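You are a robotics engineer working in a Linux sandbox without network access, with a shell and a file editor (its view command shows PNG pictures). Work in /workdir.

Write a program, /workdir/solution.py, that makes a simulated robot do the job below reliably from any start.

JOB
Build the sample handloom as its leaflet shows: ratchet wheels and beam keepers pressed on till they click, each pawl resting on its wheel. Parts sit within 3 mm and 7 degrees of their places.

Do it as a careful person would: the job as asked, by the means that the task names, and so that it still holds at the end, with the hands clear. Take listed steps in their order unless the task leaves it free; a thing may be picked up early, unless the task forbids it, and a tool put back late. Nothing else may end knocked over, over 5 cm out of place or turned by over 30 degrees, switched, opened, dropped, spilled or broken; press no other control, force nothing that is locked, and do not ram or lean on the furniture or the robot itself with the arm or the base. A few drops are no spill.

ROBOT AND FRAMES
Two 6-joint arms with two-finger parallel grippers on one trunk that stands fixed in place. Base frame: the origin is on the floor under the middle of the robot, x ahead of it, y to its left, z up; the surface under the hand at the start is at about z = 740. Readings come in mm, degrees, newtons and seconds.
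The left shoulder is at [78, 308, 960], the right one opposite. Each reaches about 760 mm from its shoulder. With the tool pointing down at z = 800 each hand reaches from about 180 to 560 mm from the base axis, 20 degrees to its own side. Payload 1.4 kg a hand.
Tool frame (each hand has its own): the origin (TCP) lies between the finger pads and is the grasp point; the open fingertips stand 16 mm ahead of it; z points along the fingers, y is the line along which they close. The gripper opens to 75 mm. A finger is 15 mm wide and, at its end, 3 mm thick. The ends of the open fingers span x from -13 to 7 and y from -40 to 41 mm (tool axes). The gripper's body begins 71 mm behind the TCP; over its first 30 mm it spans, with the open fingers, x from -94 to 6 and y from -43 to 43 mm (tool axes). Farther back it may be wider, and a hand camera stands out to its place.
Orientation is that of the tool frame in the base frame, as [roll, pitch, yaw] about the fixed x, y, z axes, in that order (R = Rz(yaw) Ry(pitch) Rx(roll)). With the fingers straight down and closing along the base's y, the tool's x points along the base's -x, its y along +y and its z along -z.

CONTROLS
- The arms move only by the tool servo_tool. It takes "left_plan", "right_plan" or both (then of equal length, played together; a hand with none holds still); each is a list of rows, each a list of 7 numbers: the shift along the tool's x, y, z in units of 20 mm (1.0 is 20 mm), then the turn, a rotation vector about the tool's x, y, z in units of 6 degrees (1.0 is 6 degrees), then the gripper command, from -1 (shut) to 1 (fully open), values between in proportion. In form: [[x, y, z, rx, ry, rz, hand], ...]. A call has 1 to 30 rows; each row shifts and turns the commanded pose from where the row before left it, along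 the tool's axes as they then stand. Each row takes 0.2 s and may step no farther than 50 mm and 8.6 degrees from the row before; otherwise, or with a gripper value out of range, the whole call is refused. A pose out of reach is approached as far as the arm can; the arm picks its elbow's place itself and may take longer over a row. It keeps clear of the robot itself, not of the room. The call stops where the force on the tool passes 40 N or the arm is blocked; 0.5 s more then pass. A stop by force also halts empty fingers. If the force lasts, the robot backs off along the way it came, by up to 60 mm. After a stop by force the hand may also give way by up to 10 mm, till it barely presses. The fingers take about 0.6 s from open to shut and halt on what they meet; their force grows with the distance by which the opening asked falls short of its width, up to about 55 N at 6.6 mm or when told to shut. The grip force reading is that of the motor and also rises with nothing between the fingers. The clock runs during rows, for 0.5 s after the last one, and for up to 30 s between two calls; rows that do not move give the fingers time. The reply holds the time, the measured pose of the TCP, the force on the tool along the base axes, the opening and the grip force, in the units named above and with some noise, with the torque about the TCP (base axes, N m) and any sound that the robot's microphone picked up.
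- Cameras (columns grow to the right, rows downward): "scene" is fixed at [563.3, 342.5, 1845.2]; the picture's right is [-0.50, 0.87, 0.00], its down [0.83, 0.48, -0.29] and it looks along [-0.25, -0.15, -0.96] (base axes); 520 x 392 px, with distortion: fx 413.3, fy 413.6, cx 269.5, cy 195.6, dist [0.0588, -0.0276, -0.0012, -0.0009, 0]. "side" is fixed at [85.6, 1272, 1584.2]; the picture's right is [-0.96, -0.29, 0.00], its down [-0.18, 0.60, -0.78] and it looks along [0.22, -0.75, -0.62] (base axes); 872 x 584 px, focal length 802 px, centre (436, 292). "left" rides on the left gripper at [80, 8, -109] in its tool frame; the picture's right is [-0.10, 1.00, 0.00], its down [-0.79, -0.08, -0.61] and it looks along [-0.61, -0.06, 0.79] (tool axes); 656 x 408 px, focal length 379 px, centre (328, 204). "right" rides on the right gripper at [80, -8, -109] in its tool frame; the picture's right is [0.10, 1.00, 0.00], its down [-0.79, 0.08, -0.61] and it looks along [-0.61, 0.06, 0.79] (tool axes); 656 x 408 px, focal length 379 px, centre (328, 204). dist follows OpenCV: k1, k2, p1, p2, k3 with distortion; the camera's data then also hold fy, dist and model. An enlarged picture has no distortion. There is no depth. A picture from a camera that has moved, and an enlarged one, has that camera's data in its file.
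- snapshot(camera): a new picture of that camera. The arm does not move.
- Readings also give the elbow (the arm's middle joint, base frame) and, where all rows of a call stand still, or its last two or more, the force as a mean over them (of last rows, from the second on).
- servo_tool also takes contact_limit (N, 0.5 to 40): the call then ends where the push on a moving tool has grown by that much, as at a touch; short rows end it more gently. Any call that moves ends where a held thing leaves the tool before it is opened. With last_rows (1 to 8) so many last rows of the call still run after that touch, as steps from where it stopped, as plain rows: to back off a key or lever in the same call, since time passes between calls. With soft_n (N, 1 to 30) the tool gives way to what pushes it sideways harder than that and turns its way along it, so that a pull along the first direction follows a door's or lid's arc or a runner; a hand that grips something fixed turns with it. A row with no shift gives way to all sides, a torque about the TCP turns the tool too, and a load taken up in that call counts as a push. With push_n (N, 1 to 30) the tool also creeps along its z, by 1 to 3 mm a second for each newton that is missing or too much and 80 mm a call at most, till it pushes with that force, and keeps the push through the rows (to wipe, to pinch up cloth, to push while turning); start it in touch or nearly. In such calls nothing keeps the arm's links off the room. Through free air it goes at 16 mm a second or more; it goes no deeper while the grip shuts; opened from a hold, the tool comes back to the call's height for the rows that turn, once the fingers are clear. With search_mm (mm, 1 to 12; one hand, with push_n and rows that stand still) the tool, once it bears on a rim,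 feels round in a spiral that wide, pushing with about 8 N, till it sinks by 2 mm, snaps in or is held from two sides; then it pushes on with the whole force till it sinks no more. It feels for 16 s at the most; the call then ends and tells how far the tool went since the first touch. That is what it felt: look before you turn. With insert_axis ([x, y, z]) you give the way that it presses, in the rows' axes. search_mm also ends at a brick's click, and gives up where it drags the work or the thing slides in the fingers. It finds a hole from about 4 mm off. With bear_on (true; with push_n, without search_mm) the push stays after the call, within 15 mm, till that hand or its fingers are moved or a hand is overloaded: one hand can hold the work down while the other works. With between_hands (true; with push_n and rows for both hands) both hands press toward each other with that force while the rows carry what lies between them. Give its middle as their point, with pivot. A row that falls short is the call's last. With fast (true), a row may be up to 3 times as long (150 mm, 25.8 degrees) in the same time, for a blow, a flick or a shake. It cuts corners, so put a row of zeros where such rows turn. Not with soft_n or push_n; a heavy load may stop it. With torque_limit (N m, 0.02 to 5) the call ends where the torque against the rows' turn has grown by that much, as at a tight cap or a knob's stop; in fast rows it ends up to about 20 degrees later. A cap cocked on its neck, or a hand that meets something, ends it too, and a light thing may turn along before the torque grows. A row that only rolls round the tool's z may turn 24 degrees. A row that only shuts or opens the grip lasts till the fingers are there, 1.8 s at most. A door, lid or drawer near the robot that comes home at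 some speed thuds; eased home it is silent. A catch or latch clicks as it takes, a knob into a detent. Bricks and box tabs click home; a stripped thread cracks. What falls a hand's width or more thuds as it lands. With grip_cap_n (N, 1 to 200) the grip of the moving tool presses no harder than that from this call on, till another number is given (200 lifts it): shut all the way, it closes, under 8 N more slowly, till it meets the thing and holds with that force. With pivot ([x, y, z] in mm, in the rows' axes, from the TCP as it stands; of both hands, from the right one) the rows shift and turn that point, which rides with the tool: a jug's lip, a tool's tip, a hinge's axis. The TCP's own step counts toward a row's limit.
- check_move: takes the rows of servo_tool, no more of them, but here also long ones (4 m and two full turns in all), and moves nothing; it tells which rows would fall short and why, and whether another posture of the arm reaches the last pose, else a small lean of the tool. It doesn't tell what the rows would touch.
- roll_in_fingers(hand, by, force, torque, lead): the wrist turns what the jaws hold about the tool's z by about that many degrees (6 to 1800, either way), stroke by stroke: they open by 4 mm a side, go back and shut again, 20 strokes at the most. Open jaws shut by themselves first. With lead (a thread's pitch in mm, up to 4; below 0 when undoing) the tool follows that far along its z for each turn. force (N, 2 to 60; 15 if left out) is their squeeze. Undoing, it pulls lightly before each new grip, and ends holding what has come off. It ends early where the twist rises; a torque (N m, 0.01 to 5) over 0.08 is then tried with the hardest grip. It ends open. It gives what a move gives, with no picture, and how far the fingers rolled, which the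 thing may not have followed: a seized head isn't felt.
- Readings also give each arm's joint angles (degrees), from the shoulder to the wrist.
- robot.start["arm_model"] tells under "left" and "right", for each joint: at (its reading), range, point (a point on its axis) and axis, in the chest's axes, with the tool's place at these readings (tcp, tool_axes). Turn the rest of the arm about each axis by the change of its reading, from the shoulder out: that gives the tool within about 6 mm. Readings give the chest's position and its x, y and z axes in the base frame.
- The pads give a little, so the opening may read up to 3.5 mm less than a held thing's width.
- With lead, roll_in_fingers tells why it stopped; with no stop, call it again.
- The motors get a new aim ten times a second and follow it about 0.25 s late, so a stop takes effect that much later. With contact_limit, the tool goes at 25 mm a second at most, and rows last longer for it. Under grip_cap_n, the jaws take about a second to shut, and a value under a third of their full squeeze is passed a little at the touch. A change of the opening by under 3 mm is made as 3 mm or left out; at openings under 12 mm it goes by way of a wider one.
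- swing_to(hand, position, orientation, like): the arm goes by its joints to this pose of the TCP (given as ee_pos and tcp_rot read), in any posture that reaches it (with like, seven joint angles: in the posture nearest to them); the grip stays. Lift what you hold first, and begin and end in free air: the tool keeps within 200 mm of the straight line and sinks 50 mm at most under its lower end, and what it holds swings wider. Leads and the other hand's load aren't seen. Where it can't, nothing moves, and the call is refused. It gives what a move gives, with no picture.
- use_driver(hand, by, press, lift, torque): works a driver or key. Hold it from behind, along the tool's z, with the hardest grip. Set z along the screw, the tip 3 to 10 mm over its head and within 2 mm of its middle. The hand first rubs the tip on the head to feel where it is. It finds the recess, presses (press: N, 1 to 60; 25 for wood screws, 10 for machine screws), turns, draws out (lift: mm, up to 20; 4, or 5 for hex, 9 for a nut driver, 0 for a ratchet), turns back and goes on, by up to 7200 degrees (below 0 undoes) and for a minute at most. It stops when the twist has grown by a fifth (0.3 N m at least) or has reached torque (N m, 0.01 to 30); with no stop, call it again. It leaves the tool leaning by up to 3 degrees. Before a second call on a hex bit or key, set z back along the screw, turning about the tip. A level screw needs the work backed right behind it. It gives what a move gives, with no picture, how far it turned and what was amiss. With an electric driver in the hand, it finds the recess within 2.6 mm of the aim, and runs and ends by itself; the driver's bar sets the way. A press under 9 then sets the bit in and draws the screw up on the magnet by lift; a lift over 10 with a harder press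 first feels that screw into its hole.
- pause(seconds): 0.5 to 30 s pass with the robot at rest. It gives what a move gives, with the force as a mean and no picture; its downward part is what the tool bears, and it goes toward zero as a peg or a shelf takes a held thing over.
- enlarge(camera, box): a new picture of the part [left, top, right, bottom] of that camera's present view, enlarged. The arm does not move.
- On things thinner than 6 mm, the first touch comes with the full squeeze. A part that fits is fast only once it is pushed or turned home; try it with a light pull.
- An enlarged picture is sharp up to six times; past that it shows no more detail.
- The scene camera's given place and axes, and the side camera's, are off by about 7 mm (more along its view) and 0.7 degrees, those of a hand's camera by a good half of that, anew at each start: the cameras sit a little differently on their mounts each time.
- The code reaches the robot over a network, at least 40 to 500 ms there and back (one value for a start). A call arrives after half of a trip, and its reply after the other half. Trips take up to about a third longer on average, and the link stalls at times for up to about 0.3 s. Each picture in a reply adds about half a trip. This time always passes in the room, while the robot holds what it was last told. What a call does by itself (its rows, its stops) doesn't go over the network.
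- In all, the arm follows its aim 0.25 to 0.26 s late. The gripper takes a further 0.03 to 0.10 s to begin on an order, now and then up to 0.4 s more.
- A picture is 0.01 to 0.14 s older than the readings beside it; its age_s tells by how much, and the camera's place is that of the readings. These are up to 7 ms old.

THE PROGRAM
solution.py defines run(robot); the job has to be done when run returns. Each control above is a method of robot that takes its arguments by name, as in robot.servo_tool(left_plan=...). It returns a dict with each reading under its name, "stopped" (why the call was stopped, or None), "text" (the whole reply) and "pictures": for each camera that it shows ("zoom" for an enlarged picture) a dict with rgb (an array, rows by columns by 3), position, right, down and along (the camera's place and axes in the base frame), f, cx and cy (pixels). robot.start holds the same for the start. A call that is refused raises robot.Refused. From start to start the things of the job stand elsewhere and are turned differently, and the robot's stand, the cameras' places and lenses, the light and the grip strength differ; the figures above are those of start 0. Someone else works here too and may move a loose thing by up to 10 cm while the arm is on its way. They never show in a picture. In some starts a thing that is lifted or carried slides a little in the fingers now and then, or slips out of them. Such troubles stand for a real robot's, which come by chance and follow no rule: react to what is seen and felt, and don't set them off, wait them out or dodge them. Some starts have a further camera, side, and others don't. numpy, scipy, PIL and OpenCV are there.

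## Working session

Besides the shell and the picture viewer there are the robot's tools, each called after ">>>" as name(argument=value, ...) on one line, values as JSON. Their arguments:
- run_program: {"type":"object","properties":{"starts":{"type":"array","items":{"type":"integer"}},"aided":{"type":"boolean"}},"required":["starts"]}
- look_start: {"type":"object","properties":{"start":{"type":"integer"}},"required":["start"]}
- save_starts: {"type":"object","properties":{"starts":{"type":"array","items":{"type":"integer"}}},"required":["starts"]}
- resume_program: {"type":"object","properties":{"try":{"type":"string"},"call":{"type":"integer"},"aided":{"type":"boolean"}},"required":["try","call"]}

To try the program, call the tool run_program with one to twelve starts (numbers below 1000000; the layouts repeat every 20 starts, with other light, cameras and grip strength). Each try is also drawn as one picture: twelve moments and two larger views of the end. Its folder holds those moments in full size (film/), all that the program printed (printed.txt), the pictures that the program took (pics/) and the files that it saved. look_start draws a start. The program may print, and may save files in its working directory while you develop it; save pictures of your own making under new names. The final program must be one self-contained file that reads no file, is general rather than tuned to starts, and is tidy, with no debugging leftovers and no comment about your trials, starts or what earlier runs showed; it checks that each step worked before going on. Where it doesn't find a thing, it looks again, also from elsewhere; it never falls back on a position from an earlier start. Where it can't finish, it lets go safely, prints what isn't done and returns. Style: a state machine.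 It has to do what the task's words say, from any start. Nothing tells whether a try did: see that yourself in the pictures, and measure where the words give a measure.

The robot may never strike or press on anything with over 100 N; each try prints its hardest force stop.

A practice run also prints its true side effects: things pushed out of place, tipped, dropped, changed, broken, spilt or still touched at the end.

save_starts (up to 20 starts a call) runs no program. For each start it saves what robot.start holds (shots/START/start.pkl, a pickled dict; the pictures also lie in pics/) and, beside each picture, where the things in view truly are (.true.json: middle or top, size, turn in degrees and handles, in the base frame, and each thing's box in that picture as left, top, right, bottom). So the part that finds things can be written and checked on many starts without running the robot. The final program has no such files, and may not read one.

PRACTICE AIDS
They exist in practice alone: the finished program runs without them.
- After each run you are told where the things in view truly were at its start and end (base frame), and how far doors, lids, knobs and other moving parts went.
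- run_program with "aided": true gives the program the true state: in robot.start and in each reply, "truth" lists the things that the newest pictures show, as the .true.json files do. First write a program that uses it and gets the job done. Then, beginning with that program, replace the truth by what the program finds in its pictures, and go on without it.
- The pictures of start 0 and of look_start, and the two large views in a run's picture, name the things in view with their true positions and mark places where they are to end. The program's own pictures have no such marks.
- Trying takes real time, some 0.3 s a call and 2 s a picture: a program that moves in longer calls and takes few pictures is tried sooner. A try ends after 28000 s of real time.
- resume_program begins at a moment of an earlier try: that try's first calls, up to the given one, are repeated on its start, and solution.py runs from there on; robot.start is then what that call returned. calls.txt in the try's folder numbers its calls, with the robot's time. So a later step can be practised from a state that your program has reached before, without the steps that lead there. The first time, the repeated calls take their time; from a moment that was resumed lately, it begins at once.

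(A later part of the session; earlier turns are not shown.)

```bash
cd /workdir && sed -n 400,780p src/h_build.py
```

```text
    arm.let_go(opening)
    world.park(arm)
    for holder in world.holders:
        world.refit(holder)


# ---------------------------------------------------------------- the job

class Builder:
    """The state machine: each state does one thing, checks it, and returns the next state or raises a Setback."""

    PATIENCE, HOPELESS, MARGIN, JAMMED = 8, 1000.0, 15 * X, 4.3

    def __init__(self, robot):
        self.world, self.steps = World(robot), leaflet_steps()
        self.place, self.legs, self.holding, self.insertion = None, [], None, None
        self.setbacks, self.misses, self.rested, self.swapped = 0, [], None, False
        self.hauls = self.inspections = 0

    def run(self, state):
        while state:
            try:
                state = state()
            except (Setback, ValueError, self.world.robot.Refused) as setback:
                print(f'Setback: {setback}.')
                self.setbacks += 1
                state = self.recover if self.setbacks <= self.PATIENCE else self.give_up
                if self.setbacks > self.PATIENCE + 2:
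                    break
        undone = [place.kind for place in self.places if not place.done]
        print('Not done: ' + ', '.join(undone) + '.' if undone else 'The loom is built.')

    @property
    def places(self):
        return [place for step in self.steps for place in step]

    @property
    def part(self):
        return self.place.part

    @property
    def held(self):
        """The leg by which the part is in a hand, if it is."""
        if self.holding and self.holding.arm.load:
            self.holding.tool = inv(self.holding.arm.grip)
            return self.holding
        return None

    def planner(self, leeway, manner=Planner):
        world = self.world
        return manner(world.arms, world.things, self.part, self.place, world.base.T, leeway, self.setbacks)

    def confirm(self, fit):
        """A tray or the base may have been moved since it was last seen."""
        for holder in self.world.holders:
            if fit.count[holder] > 100 and fit.support[holder] < 0.25 and self.setbacks < 3:
                raise Setback(f'the {holder.name} is not where it was')

    def rise(self):
        for arm in self.world.arms:
            self.world.travel(arm, arm.raised)
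            self.world.park(arm)
        return self.survey

    def survey(self):
        self.world.survey()
        return self.calibrate

    def calibrate(self):
        for arm in self.world.arms:
            self.world.calibrate(arm)
            self.world.park(arm)
        return self.lay_out

    def effort(self, base, whole=True):
        """What it would cost to build the loom with the base at a pose: the whole work, or just putting the parts in."""
        things, total = [Thing(t.name, t.shape, base if t.name == 'base' else t.T) for t in self.world.things], 0.0
        loose = list(things)
        for place in itertools.takewhile(lambda _: whole or total < self.HOPELESS, self.places):
            part = loose.pop([t.name for t in loose].index(place.kind))
            planner = Planner(self.world.arms, things, part, place, base)
            total += min(planner.plan()[0] if whole else np.min(list(planner.last_costs.values())), self.HOPELESS)
            part.T = base @ place.home
        return total

    def lay_out(self):
        """The base is alike both ways round, so the pinned side goes where the hands work best."""
        base = self.world.base
        effort, base.T = min(((self.effort(T), T) for T in base.T @ kind_of('base').alike), key=lambda option: option[0])
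        self.world.anchors[base] = base.T
        if not self.hauls:
            effort += self.effort(shifted(base.T, self.MARGIN), whole=False)
        return self.choose if effort < self.HOPELESS or self.hauls > 2 else self.draw_near

    def draw_near(self):
        """Moves the base to where the hands can work all round it. The trays tell how near the table surely reaches."""
        world, base, options = self.world, self.world.base, []
        trays = [t for t in world.holders if t is not base]
        edge = min(apply(t.T, t.shape.corners)[:, 0].min() for t in trays)
        for nearer, turned in itertools.product(range(25, 151, 25), (-15, 0, 15)):
            goals = [shifted(base.T @ spun(Z, turned), (-nearer, aside, 0)) for aside in (0, 12, -12, 25, -25)]
            rooms = [Obstacles(trays).room([(base.shape, line(base.T, goal, 20.0))], 8.0).min() for goal in goals]
            goal = goals[np.argmax(rooms)]
            overhang = max(edge - apply(goal, base.shape.corners)[:, 0].min(), 0)
            if max(rooms) > 3 and overhang < 110:
                effort = min(self.effort(shifted(T, self.MARGIN), whole=False) for T in goal @ kind_of('base').alike)
                options.append((effort + overhang / 25 + nearer / 80 + abs(turned) / 15, goal))
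        cost, goal = min(options, key=lambda option: option[0], default=(np.inf, None))
        if cost > self.HOPELESS:
            return self.choose
        self.hauls += 1
        haul(world, goal)
        return self.lay_out

    def choose(self):
        place = next((p for p in self.places if not p.done), None)
        if not place:
            return self.inspect
        self.place, self.setbacks, self.misses, self.rested, self.swapped = place, 0, [], None, False
        place.part = next(t for t in self.world.named(place.kind) if t not in self.world.built)
        return self.plan

    def plan(self):
        held = self.held
        if self.setbacks > self.PATIENCE:
            return self.give_up
        for leeway in (3.5,) if held else (1.8, 3.0):
            cost, self.legs = self.planner(leeway).plan(held)
            if cost > Planner.FREEING and self.part.name.split()[-1] in FALLEN:
                cost, self.legs = self.planner(leeway, Salvager).plan(held)
            if self.legs:
                break
        if not self.legs and held:
            return self.put_back
        twins = [t for t in self.world.named(self.part.name) if t not in (self.part, *self.world.built)]
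        if not self.legs and twins and not self.swapped:
            self.place.part, self.swapped = twins[0], True
            return self.plan
        if not self.legs:
            self.misses.append(apply(self.part.T, self.part.shape.middle))
            raise Setback(f'there is no way to bring the {self.part.name} to its place')
        if not held:
            return self.spot
        return {Leg.PLACE: self.carry, Leg.PASS: self.offer, Leg.PUT_DOWN: self.put_down}[self.legs[0].ending]

    def spot(self):
        """Brings the open hand before the part and looks where exactly that is. If it is hidden, the fingers will tell."""
        world, leg, part, offered = self.world, self.legs[0], self.part, self.held
        arm, before = leg.arm, leg.tool @ pose(-Planner.BACK * Z)
        if not offered:
            world.park(world.other(arm))
        arm.jaws(OPEN if world.mover(arm, OPEN).room([arm.joints(part.T @ before)])[0] > 5 else leg.opening)
        world.reach(arm, part.T @ before)
        for _ in range(3):
            middle = apply(part.T, part.shape.middle)
            play = Freedom([part], middle, 2.5, 2) if offered else Freedom([part], middle, (2.5, 2.5, 0.3), (1, 1, 3))
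            fit = world.look(arm, [part], [play], 24)
            self.confirm(fit)
            if not fit.hides(part) and fit.support[part] < (0.45 if offered or self.setbacks else 0.6):
                self.misses.append(middle)
                raise Setback(f'the {part.name} is not where it was')
            if apart(arm.tool, part.T @ before)[0] < 4:
                return self.grasp
            arm.settle(part.T @ before, 2.0)
        raise Setback(f'the hand does not get to the {part.name}')

    def levering(self):
        """A keeper that is wedged in the gap would lift its tray. Tells the turn by which its head levers it out."""
        world, leg, part = self.world, self.legs[0], self.part
        tray, stem = world.named('fittings tray')[0], apply(part.T, (0, 0, -14))
        if part.name != 'keeper' or GAP.depth(apply(inv(tray.T), [stem]))[0] > 0:
            return pose()
        tips = np.array(mirrored(lambda s: twist(np.r_[ORIGIN, 0.5 * s * tray.T[:3, 1]], stem)))
        qs = leg.arm.joints(shifted(tips @ part.T @ leg.tool, 7 * Z))
        rooms = Mover(leg.arm, [t for t in world.things if t is not part], leg.width).room(np.nan_to_num(qs), 8.0)
        costs = strain(qs) + cramped(rooms, 4.0)
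        if not np.isfinite(costs.min()):
            raise Setback('there is no room to lever the keeper out')
        return tips[costs.argmin()]

    def lift(self, arm):
        """A keeper that is jammed takes its tray along. It is then rocked under a light pull till it comes free."""
        start, mover = arm.aimed, Mover(arm, [t for t in self.world.things if t is not self.part], arm.opening)
        for axis in (Y, Y, X, Y) if self.part.name == 'keeper' else ():
            arm.slide(shifted(start, 30 * Z), step=8.0)
            if arm.burden < self.JAMMED:
                break
            for degrees in (0, 8, 16, -8, -16, 0):
                tool = shifted(start, 14 * Z) @ pose(TIP) @ spun(axis, degrees) @ pose(-TIP)
                if np.isfinite(strain(arm.joints(tool))) and mover.room([arm.joints(tool)])[0] > -1:
                    arm.slide(tool, step=4.0)
        arm.slide(shifted(start, Planner.LIFT * Z), step=8.0)

    def grasp(self):
        leg, part, giving = self.legs[0], self.part, self.held
        arm, levering = leg.arm, self.levering()
        if not arm.seize(part.T @ leg.tool, leg.opening, leg.width):
            raise Setback(f'the fingers missed the {part.name}')
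        if not giving:
            self.rested = Thing(part.name, part.shape, part.T, part.holder)
        self.holding, self.place.fast = leg, False
        arm.take(part, inv(leg.tool))
        if giving:
            giving.arm.let_go(giving.opening)
        else:
            arm.slide(levering @ arm.aimed, step=3.0)
            self.lift(arm)
        arm.carry()
        return self.weigh

    def weigh(self):
        """Looks how the part sits in the fingers. If that can't be made out, it is put back."""
        arm = self.holding.arm
        for slack in (2.0, 4.0, 7.0):
            fit = self.world.look(arm, starts=48, slack=slack)
            self.confirm(fit)
            if fit.hides(self.part):
                self.world.travel(arm, arm.raised)
            elif fit.support[self.part] > 0.45:
                return self.plan
            arm.grip = arm.flush
        return self.plan if fit.hides(self.part) else self.put_back

    def put_back(self):
        self.legs = [self.planner(3.5).returning(self.held, self.rested.T)]
        return self.put_down

    def offer(self):
        leg = self.legs.pop(0)
        self.world.reach(leg.arm, leg.end @ leg.tool)
        self.world.look(leg.arm)
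        self.setbacks += not self.legs[0].fits
        return self.spot

    def put_down(self):
        world, leg, part = self.world, self.legs[0], self.part
        arm = leg.arm
        world.park(world.other(arm))
        world.reach(arm, shifted(leg.end, Planner.LIFT * Z) @ leg.tool)
        world.look(arm)
        arm.settle(shifted(leg.end, 24 * Z) @ inv(arm.grip))
        arm.set_down(36.0)
        arm.let_go(leg.opening)
        part.holder = world.holder_under(part)
        self.setbacks += 1
        if self.setbacks > self.PATIENCE:
            return self.finish
        return self.search if leg.ending == Leg.PUT_BACK else self.plan

    def carry(self):
        world, arm = self.world, self.legs[0].arm
        fitting, end = self.place.fitting, self.legs[0].end
        manner = {'wheel': Threading, 'pawl': Threading, 'keeper': Laying, 'shuttle': Laying}.get(self.part.name, Insertion)
        insertion = manner(world, arm, fitting, inv(world.base.T) @ end)
        world.park(world.other(arm))
        world.reach(arm, insertion.tool((0, 0), fitting.entry + Planner.STAND_OFF))
        self.confirm(world.look(arm, starts=24))
        sought = [self.part, Thing(self.part.name, self.part.shape, end), *(insertion.guides or [world.base])]
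        world.watch(world.other(arm), apply(insertion.frame, (0, 0, fitting.entry)), sought, (arm.tool @ arm.mount)[:3, 3],
                    avoiding=[t for q in insertion.choose_leans() for t in arm.body(q)])
        self.insertion = insertion
        return self.insert

    def insert(self):
        insertion = self.insertion
        insertion.arm.clicked = False
        if not insertion.go_home():
            self.holding.fits = False
            raise Setback(f'the {self.part.name} does not go in with this grip')
        insertion.ease()
        return self.release

    def release(self):
        leg, seat, self.insertion = self.legs.pop(0), self.insertion.seat, None
        self.world.build_in(self.part, self.place.settling @ seat)
        leg.arm.let_go(leg.opening)
        self.place.fast, self.place.pressed = leg.arm.clicked or not self.place.fitting.clicks, False
        return self.check if self.place.fast else self.press

    def press(self):
        manner = Clamp if self.part.name == 'wheel' else Press
        self.place.pressed = True
        self.place.fast = any(manner(self.world, self.world.built[self.part]).run() for _ in range(2))
        if not self.place.fast:
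            raise Setback(f'the {self.part.name} does not click')
        return self.check

    def sits(self, place, arm):
        """Looks, and if in doubt from elsewhere again, whether a part sits in its place.

        A part that has clicked home may lie hidden under others."""
        world, part = self.world, place.part
        for again in (False, True):
            if again:
                arm = world.show(apply(world.base.T, place.home[:3, 3]), part) or arm
            play = Freedom([part], part.T[:3, 3], 1.5 + 0.015 * (part.shape.high - part.shape.low), 2, part.T[:3, :3])
            fit = world.look(arm, [part], [play], 32, close=part)
            if fit.support[part] > 0.5 and not fit.hides(part) and place.holds(inv(world.base.T) @ part.T):
                return True
        return fit.hides(part) and place.fitting.clicks

    def check(self):
        arm = min(self.world.arms, key=lambda arm: apart(arm.tool, self.part.T)[0])
        if not self.sits(self.place, arm):
            raise Setback(f'the {self.part.name} is not in its place')
        self.place.done = True
        return self.choose

    def inspect(self):
        """Looks whether the parts that sit loosest are still in their places."""
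        self.inspections += 1
        for self.place in self.steps[-2] + self.steps[-1]:
            if not self.sits(self.place, self.world.nearest(self.world.base.T[:3, 3])):
                self.place.done, self.setbacks, self.misses, self.rested = False, 0, [], None
                return self.search if self.inspections < 4 else self.finish
        return self.finish

    def withdraw(self, arm):
        """Takes the strain off an arm, and draws it and its load back from whatever they touch."""
        arm.relax()
        if not arm.load and arm.opening > arm.asked + 3:
            arm.jaws(arm.opening + 8)
        for _ in range(2):
            if self.world.mover(arm).room([arm.q])[0] < 6:
                out = self.insertion.frame[:3, 2] if self.insertion else Z
                with contextlib.suppress(Setback):
                    arm.slide(shifted(arm.aimed, 40 * (out if arm.load else -arm.tool[:3, 2])), step=8.0)

    def recover(self):
        """Frees both hands after a setback, and takes the job up again from what is found."""
        for arm in sorted(self.world.arms, key=lambda arm: bool(arm.load)):
            self.withdraw(arm)
        self.insertion = None
        if not self.place:
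            return self.rise
        if not self.held:
            return self.search
        for holder in self.world.holders:
            self.world.refit(holder)
        return self.weigh

    def search(self):
        """Finds the trays, the base and the part anew."""
        world, part = self.world, self.part
        world.built.pop(part, None)
        if self.rested and apart(part.T, self.rested.T)[0] < Planner.LIFT + 30:
            part.T, part.holder = self.rested.T, self.rested.holder
        for arm in world.arms:
            world.park(arm)
        for holder in world.holders:
            world.refit(holder)
        self.rested = None
        if not Search(world, part, self.misses).run():
            raise Setback(f'the {part.name} is not to be found')
        part.holder, seat = world.holder_under(part), inv(world.base.T) @ part.T
        if not self.place.holds(seat) or self.place.pressed and not self.place.fast:
            return self.plan
        world.build_in(part, min(self.place.home @ kind_of(part.name).alike, key=lambda T: apart(T, seat)[1]))
        return self.press if self.place.fitting.clicks and not self.place.fast else self.check

    def give_up(self):
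        for arm in self.world.arms:
            self.withdraw(arm)
        return self.put_back if self.held else self.finish

    def finish(self):
        for arm in self.world.arms:
            self.world.park(arm)
        return None


def run(robot):
    builder = Builder(robot)
    builder.run(builder.rise)
```

```bash
cd /workdir && cat src/g_world.py
```

```text
# ---------------------------------------------------------------- what is where

class World:
    """The arms and the things as far as they are known, and the ways of looking at them."""

    def __init__(self, robot):
        self.robot = robot
        self.arms = [Arm(robot, name) for name in ('left', 'right')]
        self.trunk = Thing('trunk', TRUNK, pose())
        self.things = [Thing('table', SHAPES['table'], flat(0, 0, TABLE)), self.trunk, Thing('shoulders', SHOULDERS, pose())]
        self.overhead, self.built, self.anchors = None, {}, {}
        self.tinges = {camera: [] for camera in ('scene', 'left', 'right')}

    def named(self, name):
        return [t for t in self.things if t.name == name]

    @property
    def base(self):
        return self.named('base')[0]

    @property
    def holders(self):
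        return [t for t in self.things if t.name in FLOORS]

    def riders(self, holder):
        return [holder] + [t for t in self.things if t.holder is holder]

    def other(self, arm):
        return next(a for a in self.arms if a is not arm)

    def nearest(self, point):
        return min(self.arms, key=lambda arm: np.linalg.norm(arm.nominal[:3, 3] - point))

    def holder_under(self, part):
        """The tray or base that a part lies on, if any."""
        return next((t for t in self.holders
                     if (np.abs(apply(inv(t.T) @ part.T, part.shape.middle) - t.shape.middle)
                         < (t.shape.high - t.shape.low) / 2)[:2].all()), None)

    def build_in(self, part, seat):
        self.built[part], part.T, part.holder = seat, self.base.T @ seat, self.base

    def bodies(self):
        return [t for arm in self.arms for t in arm.body()]

    def mover(self, arm, opening=None):
        things = self.things + self.other(arm).body()
        return Mover(arm, things, max(arm.opening, arm.asked) if opening is None else opening, arm.load, arm.grip)

    def travel(self, arm, q):
        arm.watching = False
        arm.play(self.mover(arm).rows(arm.aim, q))
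        if apart(arm.tool, arm.aimed)[0] > 12:
            arm.aim = arm.q

    def reach(self, arm, tool):
        """Takes the tool from anywhere to a pose in free air."""
        arm.local = np.eye(4)
        q = arm.joints(tool)
        if not np.isfinite(strain(q)):
            raise Setback('out of reach')
        self.travel(arm, q)

    def park(self, arm):
        arm.local = np.eye(4)
        if np.abs(arm.aim - arm.parked).max() > 1:
            self.travel(arm, arm.parked)

    def view(self, camera, picture, T):
        return View(picture, T, np.median(self.tinges[camera] or [(0, 0)], axis=0))

    def balance(self, camera, picture, T):
        """Learns about a camera's tinge by how a picture shows the trays."""
        view = View(picture, T)
        pixels = view.size * np.random.default_rng(0).random((1, 3000, 2))
        tan = cast(view.eye, view.rays(pixels[0]), self.things + self.bodies())[1] == TAN
        if tan.sum() > 30:
            self.tinges[camera].append(np.median(chroma(view.sample(pixels)[0, tan]), axis=0) - PALETTE[TAN, :2])

    def zoomed(self, camera, T, point=None, size=None):
        """A view from a camera at T: all of it, or the part that is size mm high round a point."""
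        whole = View(self.robot.start['pictures'][camera], T)
        middle, extent = whole.size / 2, whole.size
        if point is not None:
            middle, depth = whole.project(point)
            extent = whole.size * np.clip(size * whole.f / depth / whole.size[1], 1 / 6, 1)
        corner = np.clip(middle - extent / 2, 0, whole.size - extent)
        reply = self.robot.enlarge(camera=camera, box=np.r_[corner, corner + extent].round().astype(int).tolist())
        return self.view(camera, reply['pictures']['zoom'], T)

    def sliding(self, holder, shift, degrees):
        return Freedom(self.riders(holder), apply(holder.T, holder.shape.middle), (shift, shift, 0), (0, 0, degrees))

    def unseen(self, things):
        """All that may hide some things from above."""
        return [t for t in self.things if t not in things] + self.bodies()

    def overviews(self):
        """Views of the table: from above with the arms out of the way, and then from each hand high up.

        As long as the tinge of the camera above is not known, a warm and a cold one are tried, too."""
        for arm in self.arms:
            self.park(arm)
        view = self.zoomed('scene', self.overhead)
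        yield view
        for tinge in () if self.tinges['scene'] else ((-0.18, -0.37), (0.18, 0.37)):
            yield View(view.picture, view.T, tinge)
        for arm, swing in itertools.product(self.arms, (30, -15)):
            self.travel(arm, np.r_[arm.side * swing, arm.parked[1:]])
            view = self.zoomed(arm.name, arm.tool @ arm.mount)
            view.screens = arm.body()[:3]
            self.park(arm)
            yield view

    def put(self, holder, T):
        for thing in self.riders(holder)[1:]:
            thing.T = T @ inv(holder.T) @ thing.T
        holder.T = T

    def try_at(self, view, holder, T):
        """Fits a big thing, with what it holds, from about the pose T. Tells how well it shows, and its pose."""
        things, before = self.riders(holder), holder.T
        self.put(holder, T)
        freedoms = [Freedom(things, T[:3, 3], (8, 8, 0), (0, 0, 2)), Freedom(things, T[:3, 3], (0, 0, 6), (1.2, 1.2, 0))]
        fit = Fit([view], things, self.things + self.bodies(), freedoms, 24)
        count, found = sum(fit.count.values()), flat(*holder.T[:2, 3], T[2, 3], heading(holder.T))
        self.put(holder, before)
        return fit.share(things) * count / (count + 20), found

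    def seek(self, view, holder, centre, span, yaws):
        """The best of the poses that a big thing's colours suggest in a view, with its merit. In doubt, it tries more."""
        things, level, best = self.riders(holder), TABLE - holder.shape.low[2], (0.0, holder.T)
        group, known = [(t.shape, inv(holder.T) @ t.T) for t in things], self.unseen(things)
        taken = [apply(t.T, t.shape.middle) for t in self.holders if t is not holder]
        rough = [T for _, T in hunt(view, group, known, (*centre, level), span, 8, yaws, 24)
                 if all(np.linalg.norm((apply(T, holder.shape.middle) - point)[:2]) > 200 for point in taken)]
        for guesses, count in ((rough[:4], 1), (rough[:10], 3)):
            for guess in guesses if best[0] < 0.73 else ():
                near = hunt(view, group, known, guess[:3, 3], (60, 60), 4, heading(guess) + np.arange(-8, 9, 2), count)
                best = max([best] + [self.try_at(view, holder, T) for _, T in near], key=lambda option: option[0])
        return best

    def locate(self, holder, centre, span, yaws):
        """Looks for a tray, the base or the leaflet up to span from centre, in one view after another."""
        best = 0.0, holder.T
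        for view in self.overviews():
            best = max(best, self.seek(view, holder, centre, span, yaws), key=lambda option: option[0])
            if best[0] > 0.6:
                break
        if best[0] < 0.45:
            raise Setback(f'the {holder.name} is not to be seen')
        self.put(holder, best[1])

    def survey(self):
        """Finds the big things, and the true pose of the camera above with them. The most telling come first."""
        del self.things[3:]
        self.overhead = camera_pose(self.robot.start['pictures']['scene'])
        for name, yaws in (('fittings tray', range(0, 360, 8)), ('frame tray', range(0, 360, 8)),
                           ('base', range(0, 180, 8)), ('leaflet', range(-48, 49, 8))):
            holder = Thing(name, SHAPES[name], pose())
            self.things += [holder] + [Thing(kind, SHAPES[kind], T, holder) for kind, T in PACKING.get(name, [])]
            self.locate(holder, (520, 250), (350, 750), yaws)
            self.balance('scene', self.zoomed('scene', self.overhead).picture, self.overhead)
        views = [self.zoomed('scene', self.overhead)]
        views += [self.zoomed('scene', self.overhead, apply(t.T, t.shape.middle), 380) for t in self.holders]
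        big, middle = self.holders + self.named('leaflet'), self.base.T[:3, 3]
        freedoms = [Freedom(views + self.things[3:], middle, (12, 12, 0), (0, 0, 0.7)),
                    Freedom(views, middle, (0, 0, 10), (0.7, 0.7, 0))]
        fit = Fit(views, big + [self.trunk], self.things + self.bodies(), freedoms + [self.sliding(t, 4, 1) for t in big], 64)
        self.overhead, self.anchors = views[0].T, {t: t.T for t in self.holders}
        for holder in (t for t in self.holders if fit.support[t] < 0.55):
            self.refit(holder)

    def refit(self, holder):
        """Looks from above where a tray or the base stands now."""
        for again in (False, True):
            if again:
                self.locate(holder, holder.T[:2, 3], (250, 250), heading(holder.T) + np.arange(-64, 65, 8))
            view = self.zoomed('scene', self.overhead, apply(holder.T, holder.shape.middle), 420)
            fit = Fit([view], self.riders(holder), self.things + self.bodies(), [self.sliding(holder, 5, 1.5)], 48)
            self.anchors[holder] = holder.T
            if fit.support[holder] > 0.6:
                break

    def vantage(self, arm, point, bearing, slope, distance):
        """The tool pose from which the hand's camera sees a point past the fingers; bearing is from the arm's foot."""
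        x, y = point[:2] - arm.nominal[:2, 3]
        R = turn(Z, math.degrees(math.atan2(y, x)) + bearing) @ turn(Y, slope - 69) @ DOWN
        return pose(point - R @ (distance * turn(Y, -21) @ Z + arm.mount[:3, 3]), R)

    @staticmethod
    def find_mount(arm, pictures):
        """Finds where the camera sits on the hand by the fingers in some of its pictures."""
        fingers, nominal = [Thing('finger', shape, T[0]) for shape, T in hand_pieces(pose()[None], arm.opening)[:3]], arm.nominal_mount
        for spread in (1, 2):
            views = [View(picture, nominal) for picture in pictures]
            freedom = Freedom(views, nominal[:3, 3], spread * np.array((2.7, 2.7, 7)), 0.25, nominal[:3, :3])
            if min(Fit(views, fingers[:2], fingers, [freedom], 64 * spread ** 2).support.values()) > 0.65:
                arm.mount = views[0].T
                return

    def calibrate(self, arm):
        """Finds an arm's errors by how its camera sees the things from several postures, each unlike those before."""
        tray = self.named('frame tray' if arm.side > 0 else 'fittings tray')[0]
        near, far, pictures, postures = apply(tray.T, tray.shape.middle), self.base.T[:3, 3], [], []
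        stands = itertools.product((0, 40, -40, 75, -75), (55, 72, 42), (0.5, 0.0, 1.0), (400, 480))
        shots = np.array([self.vantage(arm, near + share * (far - near), bearing, slope, distance)
                          for bearing, slope, share, distance in stands])
        arm.forget()
        while len(arm.sightings) < 6 and len(pictures) < 10:
            qs = arm.joints(shots)
            qs = qs[strain(qs) < 3]
            lower = arm.joints(shifted(arm.links(qs)[3], (20, 0, -45)))
            qs = qs[self.mover(arm).room(np.where(np.isfinite(lower), lower, qs)) > 15]
            if not len(qs):
                break
            postures.append(max(qs, key=lambda q: min([40, *(np.abs(q - other).max() for other in postures)])))
            self.travel(arm, postures[-1])
            pictures.append(self.robot.snapshot(camera=arm.name)['pictures'][arm.name])
            self.find_mount(arm, pictures)
            self.balance(arm.name, pictures[-1], arm.tool @ arm.mount)
            view = self.view(arm.name, pictures[-1], arm.tool @ arm.mount)
            riding = self.riding(arm, view)
            seen = self.holders + [t for t in self.things if t.name.endswith(('side', 'beam'))]
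            fit = Fit([view], seen, self.things + riding.members[1:] + self.other(arm).body(), [riding], 100, 150)
            if fit.share(seen) > 0.5:
                arm.learn(view.T, riding.basis @ fit.spread @ riding.basis.T)
        if len(arm.sightings) < 3 or arm.mount is arm.nominal_mount:
            raise Setback(f'the {arm.name} camera does not show the things')

    @staticmethod
    def riding(arm, view):
        """The freedom of a hand's camera, with all that rides with it."""
        freedom = Freedom([view] + arm.body()[:3] + ([arm.load] if arm.load else []), arm.tool[:3, 3], 1, 1)
        freedom.basis = arm.camera_doubt()
        return freedom.since(arm.camera(arm.q, arm.errors))

    def watch(self, arm, point, things, eye, slopes=(12, 25, 38, 52, 68), nearest=250, margin=23.0, avoiding=()):
        """Brings a free hand to where its camera shows some things round a point, from another side than an eye."""
        arm.local, arm.watching, options = np.eye(4), False, []
        screens, sight = self.things + self.other(arm).body(), unit(point - eye)
        stands = itertools.product(range(-100, 101, 20), slopes, np.arange(nearest, 680, 78))
        qs = arm.joints(np.array([self.vantage(arm, point, *stand) for stand in stands]))
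        qs = qs[strain(qs) < 2]
        rooms = Mover(arm, [*screens, *avoiding], OPEN).room(qs, 24.0) if len(qs) else []
        points = [apply(t.T, t.shape.points) for t in things]
        points = [p[np.argsort(np.linalg.norm(p - point, axis=1))[:360:8]] for p in points]
        for q, room in ((q, room) for q, room in zip(qs, rooms) if room > margin):
            lens = (arm.links(q)[3, 0] @ arm.mount)[:3, 3]
            seen = [(cast(lens, p - lens, screens, lambda t: t.shape.fringe)[0] > 0.997).mean() + 0.02 for p in points]
            across = np.linalg.norm(np.cross(unit(point - lens), sight))
            cost = 1 + strain(q) + np.abs(q - arm.aim).max() / 200 + (24 - room) / 10
            options.append((seen[0] * np.mean(seen[1:] or 1) * across / cost, q))
        if options:
            self.travel(arm, max(options, key=lambda option: option[0])[1])
            arm.watching = True
            if arm.asked < OPEN:
                arm.jaws(OPEN)

    def show(self, point, thing, eye=None):
        """Has one hand watch a thing round a point, with the other one parked. Tells which, if either can."""
        for arm in (self.nearest(point), self.other(self.nearest(point))):
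            self.park(self.other(arm))
            self.watch(arm, point, [thing], self.overhead[:3, 3] if eye is None else eye, (35, 45, 55, 68),
                       max(250, 2.8 * thing.shape.reach), 12.0)
            if arm.watching:
                return arm
        return None

    def play(self, rock):
        """Puts the built parts back in their seats, and tells their freedoms in them.

        The sides are taken to lean by rock degrees towards the base's y, and what rests on them to go along."""
        axes, freedoms = self.base.T[:3, :3], []
        rocking = [t for t in self.built if not t.name.endswith(('side', 'post', 'heddle'))]
        for part, seat in self.built.items():
            if part.name.endswith('side'):
                seat = pose(seat[:3, 3], turn(X, -rock) @ seat[:3, :3])
            part.T = self.base.T @ shifted(seat, (part in rocking) * math.radians(rock) * (seat[2, 3] + 14) * Y)
            freedoms.append(Freedom([part], part.T[:3, 3], *PLAY[part.name.split()[-1]], axes))
        return freedoms + [Freedom(rocking, self.base.T[:3, 3], (0, 1.5, 0), 0, axes)]

    @staticmethod
    def slipping(arm, slack):
        """Puts a hand's load flush with the pads, and tells its freedom to slide on them by about slack mm."""
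        tool, slipped = arm.tool, untwist(arm.grip @ inv(arm.flush), np.zeros(3)) * (1, 0, 1, 0, 1, 0)
        arm.load.T = tool @ twist(slipped, np.zeros(3)) @ arm.flush
        along_x, _, along_z = slack + 0.012 * np.ptp(apply(arm.grip, arm.load.shape.corners), axis=0)
        return Freedom([arm.load], tool[:3, 3], (along_x, 0.4, along_z), (0.5, 2 * slack, 0.5), tool[:3, :3])

    def look(self, arm, parts=(), freedoms=(), starts=12, close=None, slack=1.5, rock=0.0):
        """Fits the trays, the loom, the hand's load and some more parts to a picture from the hand.

        The part close is also looked at from above, and by the other hand if that is watching."""
        picture, other = self.robot.snapshot(camera=arm.name)['pictures'][arm.name], self.other(arm)
        views = [self.view(arm.name, picture, arm.tool @ arm.mount)]
        riding, steady = self.riding(arm, views[0]), [*self.holders, *self.built]
        placing = [riding] + [self.sliding(t, 1.5, 0.4).since(self.anchors[t]) for t in self.holders]
        if close:
            field = apply(close.T, close.shape.middle), close.shape.reach + 170
            views.append(self.zoomed('scene', self.overhead, *field))
            if other.watching:
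                views.append(self.zoomed(other.name, other.tool @ other.mount, *field))
                placing.append(self.riding(other, views[-1]))
        freedoms = [*placing, *freedoms, *self.play(rock)] + ([self.slipping(arm, slack)] if arm.load else [])
        parts = list(dict.fromkeys(filter(None, [*parts, *steady, arm.load])))
        scene = self.things + riding.members[1:4] + arm.body()[3:] + other.body()
        fit = Fit(views, parts, scene, freedoms, starts, 160)
        seen = sum(fit.count[t] for t in steady)
        if fit.share(steady) < 0.58 and seen > 30:
            for freedom in placing:
                freedom.basis = 3 * freedom.basis
            fit = Fit(views, parts, scene, freedoms, 64, 160)
        if close:
            self.anchors.update({t: t.T for t in self.holders if fit.shares(t, 50).get(views[1], 0) > 0.6})
        elif fit.share(steady) > 0.65 and seen > 120 and arm.unfamiliar:
            arm.learn(views[0].T, riding.basis @ fit.spread[:6, :6] @ riding.basis.T)
        for seeing, view in zip((arm, other), views[::2]):
            seeing.local = view.T @ inv(seeing.camera(seeing.q, seeing.errors))
        if arm.load:
            arm.grip = inv(arm.tool) @ arm.load.T
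        return fit


class Search:
    """Finds a part anew that is not where it was thought to be."""

    TILE, LIKELY, ENOUGH, SURE = 240.0, 0.45, 0.57, 0.72

    def __init__(self, world, part, misses):
        """misses holds the points at which it was found before, to no avail. A long part may have pushed others aside."""
        self.world, self.part, self.shape, self.misses = world, part, part.shape, misses
        self.known, self.last = [t for t in world.things if t is not part], part.T
        self.middle, self.long = np.r_[apply(part.T, self.shape.middle)[:2], TABLE + 15], self.shape.reach > 50
        fixed = [*world.things[:3], *world.holders, *world.built, *world.named(part.name)]
        self.bearing, self.firm = Obstacles(self.known), Obstacles([t for t in self.known if t in fixed or not self.long])
        self.ups = np.array([(T @ alike)[2, :3] for T in rests_of(part.name) for alike in kind_of(part.name).alike])
        self.packed = [t.T @ T for t in world.holders for kind, T in PACKING.get(t.name, []) if kind == part.name]

    def doubt(self, point):
        """Grows for each miss at a point, and far from the trays, the base and where the part was last."""
        far = min(np.linalg.norm(point - self.middle), *(t.shape.depth(apply(inv(t.T), [point]))[0] for t in self.world.holders))
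        return 0.08 * sum(np.linalg.norm(point - miss) < 12 for miss in self.misses) + max(far - 50, 0) / 400

    def from_above(self, point, size):
        for arm in self.world.arms:
            self.world.park(arm)
        view = self.world.zoomed('scene', self.world.overhead, point, size)
        view.screens = self.world.bodies()
        return view

    def from_hand(self, point, size, eye=None):
        arm = self.world.show(point, Thing(self.part.name, self.shape, pose(point - self.shape.middle)), eye)
        if not arm:
            return None
        self.world.look(arm, starts=24)
        view = self.world.zoomed(arm.name, arm.tool @ arm.mount, point, size)
        view.screens = arm.body()[:3]
        return view

    def guesses(self, seeing, centre):
        """The likeliest poses at which the part lies round centre, with their scores."""
        view = seeing(centre, self.TILE + 2.2 * self.shape.reach)
        if not view:
            return
        clues = Clues(view, self.known, self.shape, centre, 0.55 * self.TILE)
        for R in attitudes(self.part.name, False):
            chart = clues.chart(R)
            ray, height = clues.ray(chart), -((self.shape.corners - self.shape.middle) @ R[2]).min()
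            point = view.eye + ray * (min(cast(view.eye, ray[None], self.known)[0][0], 2000) + height / min(ray[2], -0.1))
            if np.linalg.norm(point - centre) < self.TILE:
                yield chart.max() - self.doubt(point), pose(point - R @ self.shape.middle, R)

    def candidates(self, views, point):
        """Some poses round a point, unlike each other, that agree with the views."""
        shape, span = self.shape, 21 + self.shape.reach / 8
        clues = [Clues(view, self.known, shape, point, 1.5 * span) for view in views]
        grid = point + span * np.array(list(itertools.product(np.linspace(-1, 1, 19), repeat=3)))
        grid = grid[grid[:, 2] > TABLE + 3]
        cells, Rs, found, poses = [c.cells(grid) for c in clues], attitudes(self.part.name, True), [], []
        for R in Rs[np.argsort([-clues[0].chart(R).max() for R in Rs])[:400]]:
            scores = sum(c.chart(R)[where] for c, where in zip(clues, cells))
            found.append((scores.max(), pose(grid[scores.argmax()] - R @ shape.middle, R)))
        for _, T in sorted(found, key=lambda option: -option[0]):
            if len(poses) < 10 and all(shape.depth(apply(inv(T) @ other, shape.corners)).max() > 3 for other in poses):
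                poses.append(T)
        return poses

    def freedom(self):
        half = (self.shape.high - self.shape.low) / 2
        return Freedom([self.part], apply(self.part.T, self.shape.middle), 2.5, 180 / np.sqrt(half @ half - half ** 2), self.part.T[:3, :3])

    def polish(self, views, T, jolt=0.0):
        """Fits the part to the views, from about the pose T. Tells how well it fits and rests on things, and its pose."""
        part, cameras = self.part, [view.T for view in views]
        part.T = T
        self.freedom().move(jolt * np.ones(6))
        fit = Fit(views, [part], self.world.things, [self.freedom()] + [Freedom([v], v.eye, 0.8, 0) for v in views[1:]], 16, 140)
        shares = [marks.agreement for marks in fit.marks if len(marks.trust) > 8]
        for view, camera in zip(views, cameras):
            view.T = camera
        packed = any(apart(T, part.T)[0] < 4 for T in self.packed)
        gap, room = (0 if packed else things.room([(self.shape, part.T[None])], 30.0)[0] for things in (self.bearing, self.firm))
        resting = 0.02 * np.sign((self.ups @ part.T[2, :3]).max() - 0.98) - max((gap - 2) / 25, (-room - 2) / 10, 0)
        return sum(shares) / max(len(shares), 2) + resting, part.T

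    def evidence(self, views, T):
        """How many more of the part's edge points find an edge than do not, with the part at a pose."""
        self.part.T, cameras = T, [view.T for view in views]
        fit = Fit(views, [self.part], self.world.things, [Freedom([v], v.eye, 0.5, 0) for v in views], 4, 2000)
        for view, camera in zip(views, cameras):
            view.T = camera
        return (2 * fit.support[self.part] - 1) * fit.count[self.part]

    def right_way_round(self, views, T):
        """Only its ends, a groove or a notch tell some poses of a long part from each other. Tells the best, with its score."""
        flips, length = (pose(), pose(2 * self.shape.middle[2] * Z) @ spun(Y, 180)), np.argmax(self.shape.high - self.shape.low)
        twins = [spun(Z, degrees) @ flip for degrees in range(0, 360, 90) for flip in flips]
        slides = [pose(mm * np.eye(3)[length]) for mm in range(-18, 19, 6)]
        for changes in (slides, twins, slides):
            options = [self.polish(views, T @ change) for change in changes]
            least = max(score for score, _ in options) - 0.2
            options = [self.polish(views, T) for score, T in options if score > least]
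            score, T = max(options, key=lambda option: self.evidence(views, option[1]))
        return score, T @ flips[int(self.part.name == 'heddle' and T[2, 2] < 0)]

    def identify(self, views, guess):
        """The best of the poses round a guess, with its score."""
        packed = [T for T in self.packed if apart(T, guess)[0] < 30]
        options = [self.polish(views, T) for T in [guess, *packed, *self.candidates(views, apply(guess, self.shape.middle))]]
        rng = np.random.default_rng(0)
        for k in range(18):
            options.sort(key=lambda option: -option[0])
            options.append(self.polish(views, options[k % 3][1], rng.normal(size=6) * (k > 2)))
        score, T = max(options, key=lambda option: option[0])
        if self.long:
            score, T = self.right_way_round(views, T)
        return score - self.doubt(apply(T, self.shape.middle)), T

    def examine(self, guess):
        """Looks at a place from above, and with a hand from two sides. A long part may bridge things, and so lie higher."""
        if self.long:
            poses = line(guess, shifted(guess, 120 * unit(self.world.overhead[:3, 3] - guess[:3, 3])), 4.0)
            guess = poses[np.argmax(self.bearing.room([(self.shape, poses)]) > -2)]
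        point, size, self.part.T = apply(guess, self.shape.middle), 2 * self.shape.reach + 80, guess
        views = [self.from_above(point, size)]
        for _ in range(2):
            views += filter(None, [self.from_hand(point, size, views[-1].eye)])
        return self.identify(views, guess) if len(views) > 1 else (0.0, guess)

    def run(self):
        """Looks round where the part was last, then all over the table, and at last with the hands. Tells whether it found it."""
        world, across = self.world, unit(np.cross(self.world.overhead[:3, 0], Z))
        tiles = [self.middle + self.TILE * (i * across + j * np.cross(across, Z)) for i in range(-5, 6) for j in range(-5, 6)]
        tiles = sorted((p for p in tiles if p[0] > 80 and np.linalg.norm(p - world.nearest(p).nominal[:3, 3]) < 720),
                       key=lambda p: np.linalg.norm(p - self.middle))
        best, tried = (0.0, self.last), []
        guesses = [(np.inf, self.last)] if self.last[2, 3] < TABLE + 130 else []
        for seeing, centres in ((self.from_above, tiles[:1]), (self.from_above, tiles[1:]), (self.from_hand, tiles[:9])):
            guesses += [guess for centre in centres for guess in self.guesses(seeing, centre)]
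            enough = len(tried) + (3 if len(centres) == 1 else 4)
            for score, T in sorted(guesses, key=lambda guess: -guess[0]):
                point = apply(T, self.shape.middle)
                fresh = all(np.linalg.norm(point - other) > 20 for other in tried)
                if fresh and score >= self.LIKELY and len(tried) < enough and best[0] < self.SURE:
                    tried.append(point)
                    best = max(best, self.examine(T), key=lambda option: option[0])
            if best[0] > self.SURE:
                break
        self.part.T = best[1] if best[0] > self.ENOUGH else self.last
        return best[0] > self.ENOUGH
```

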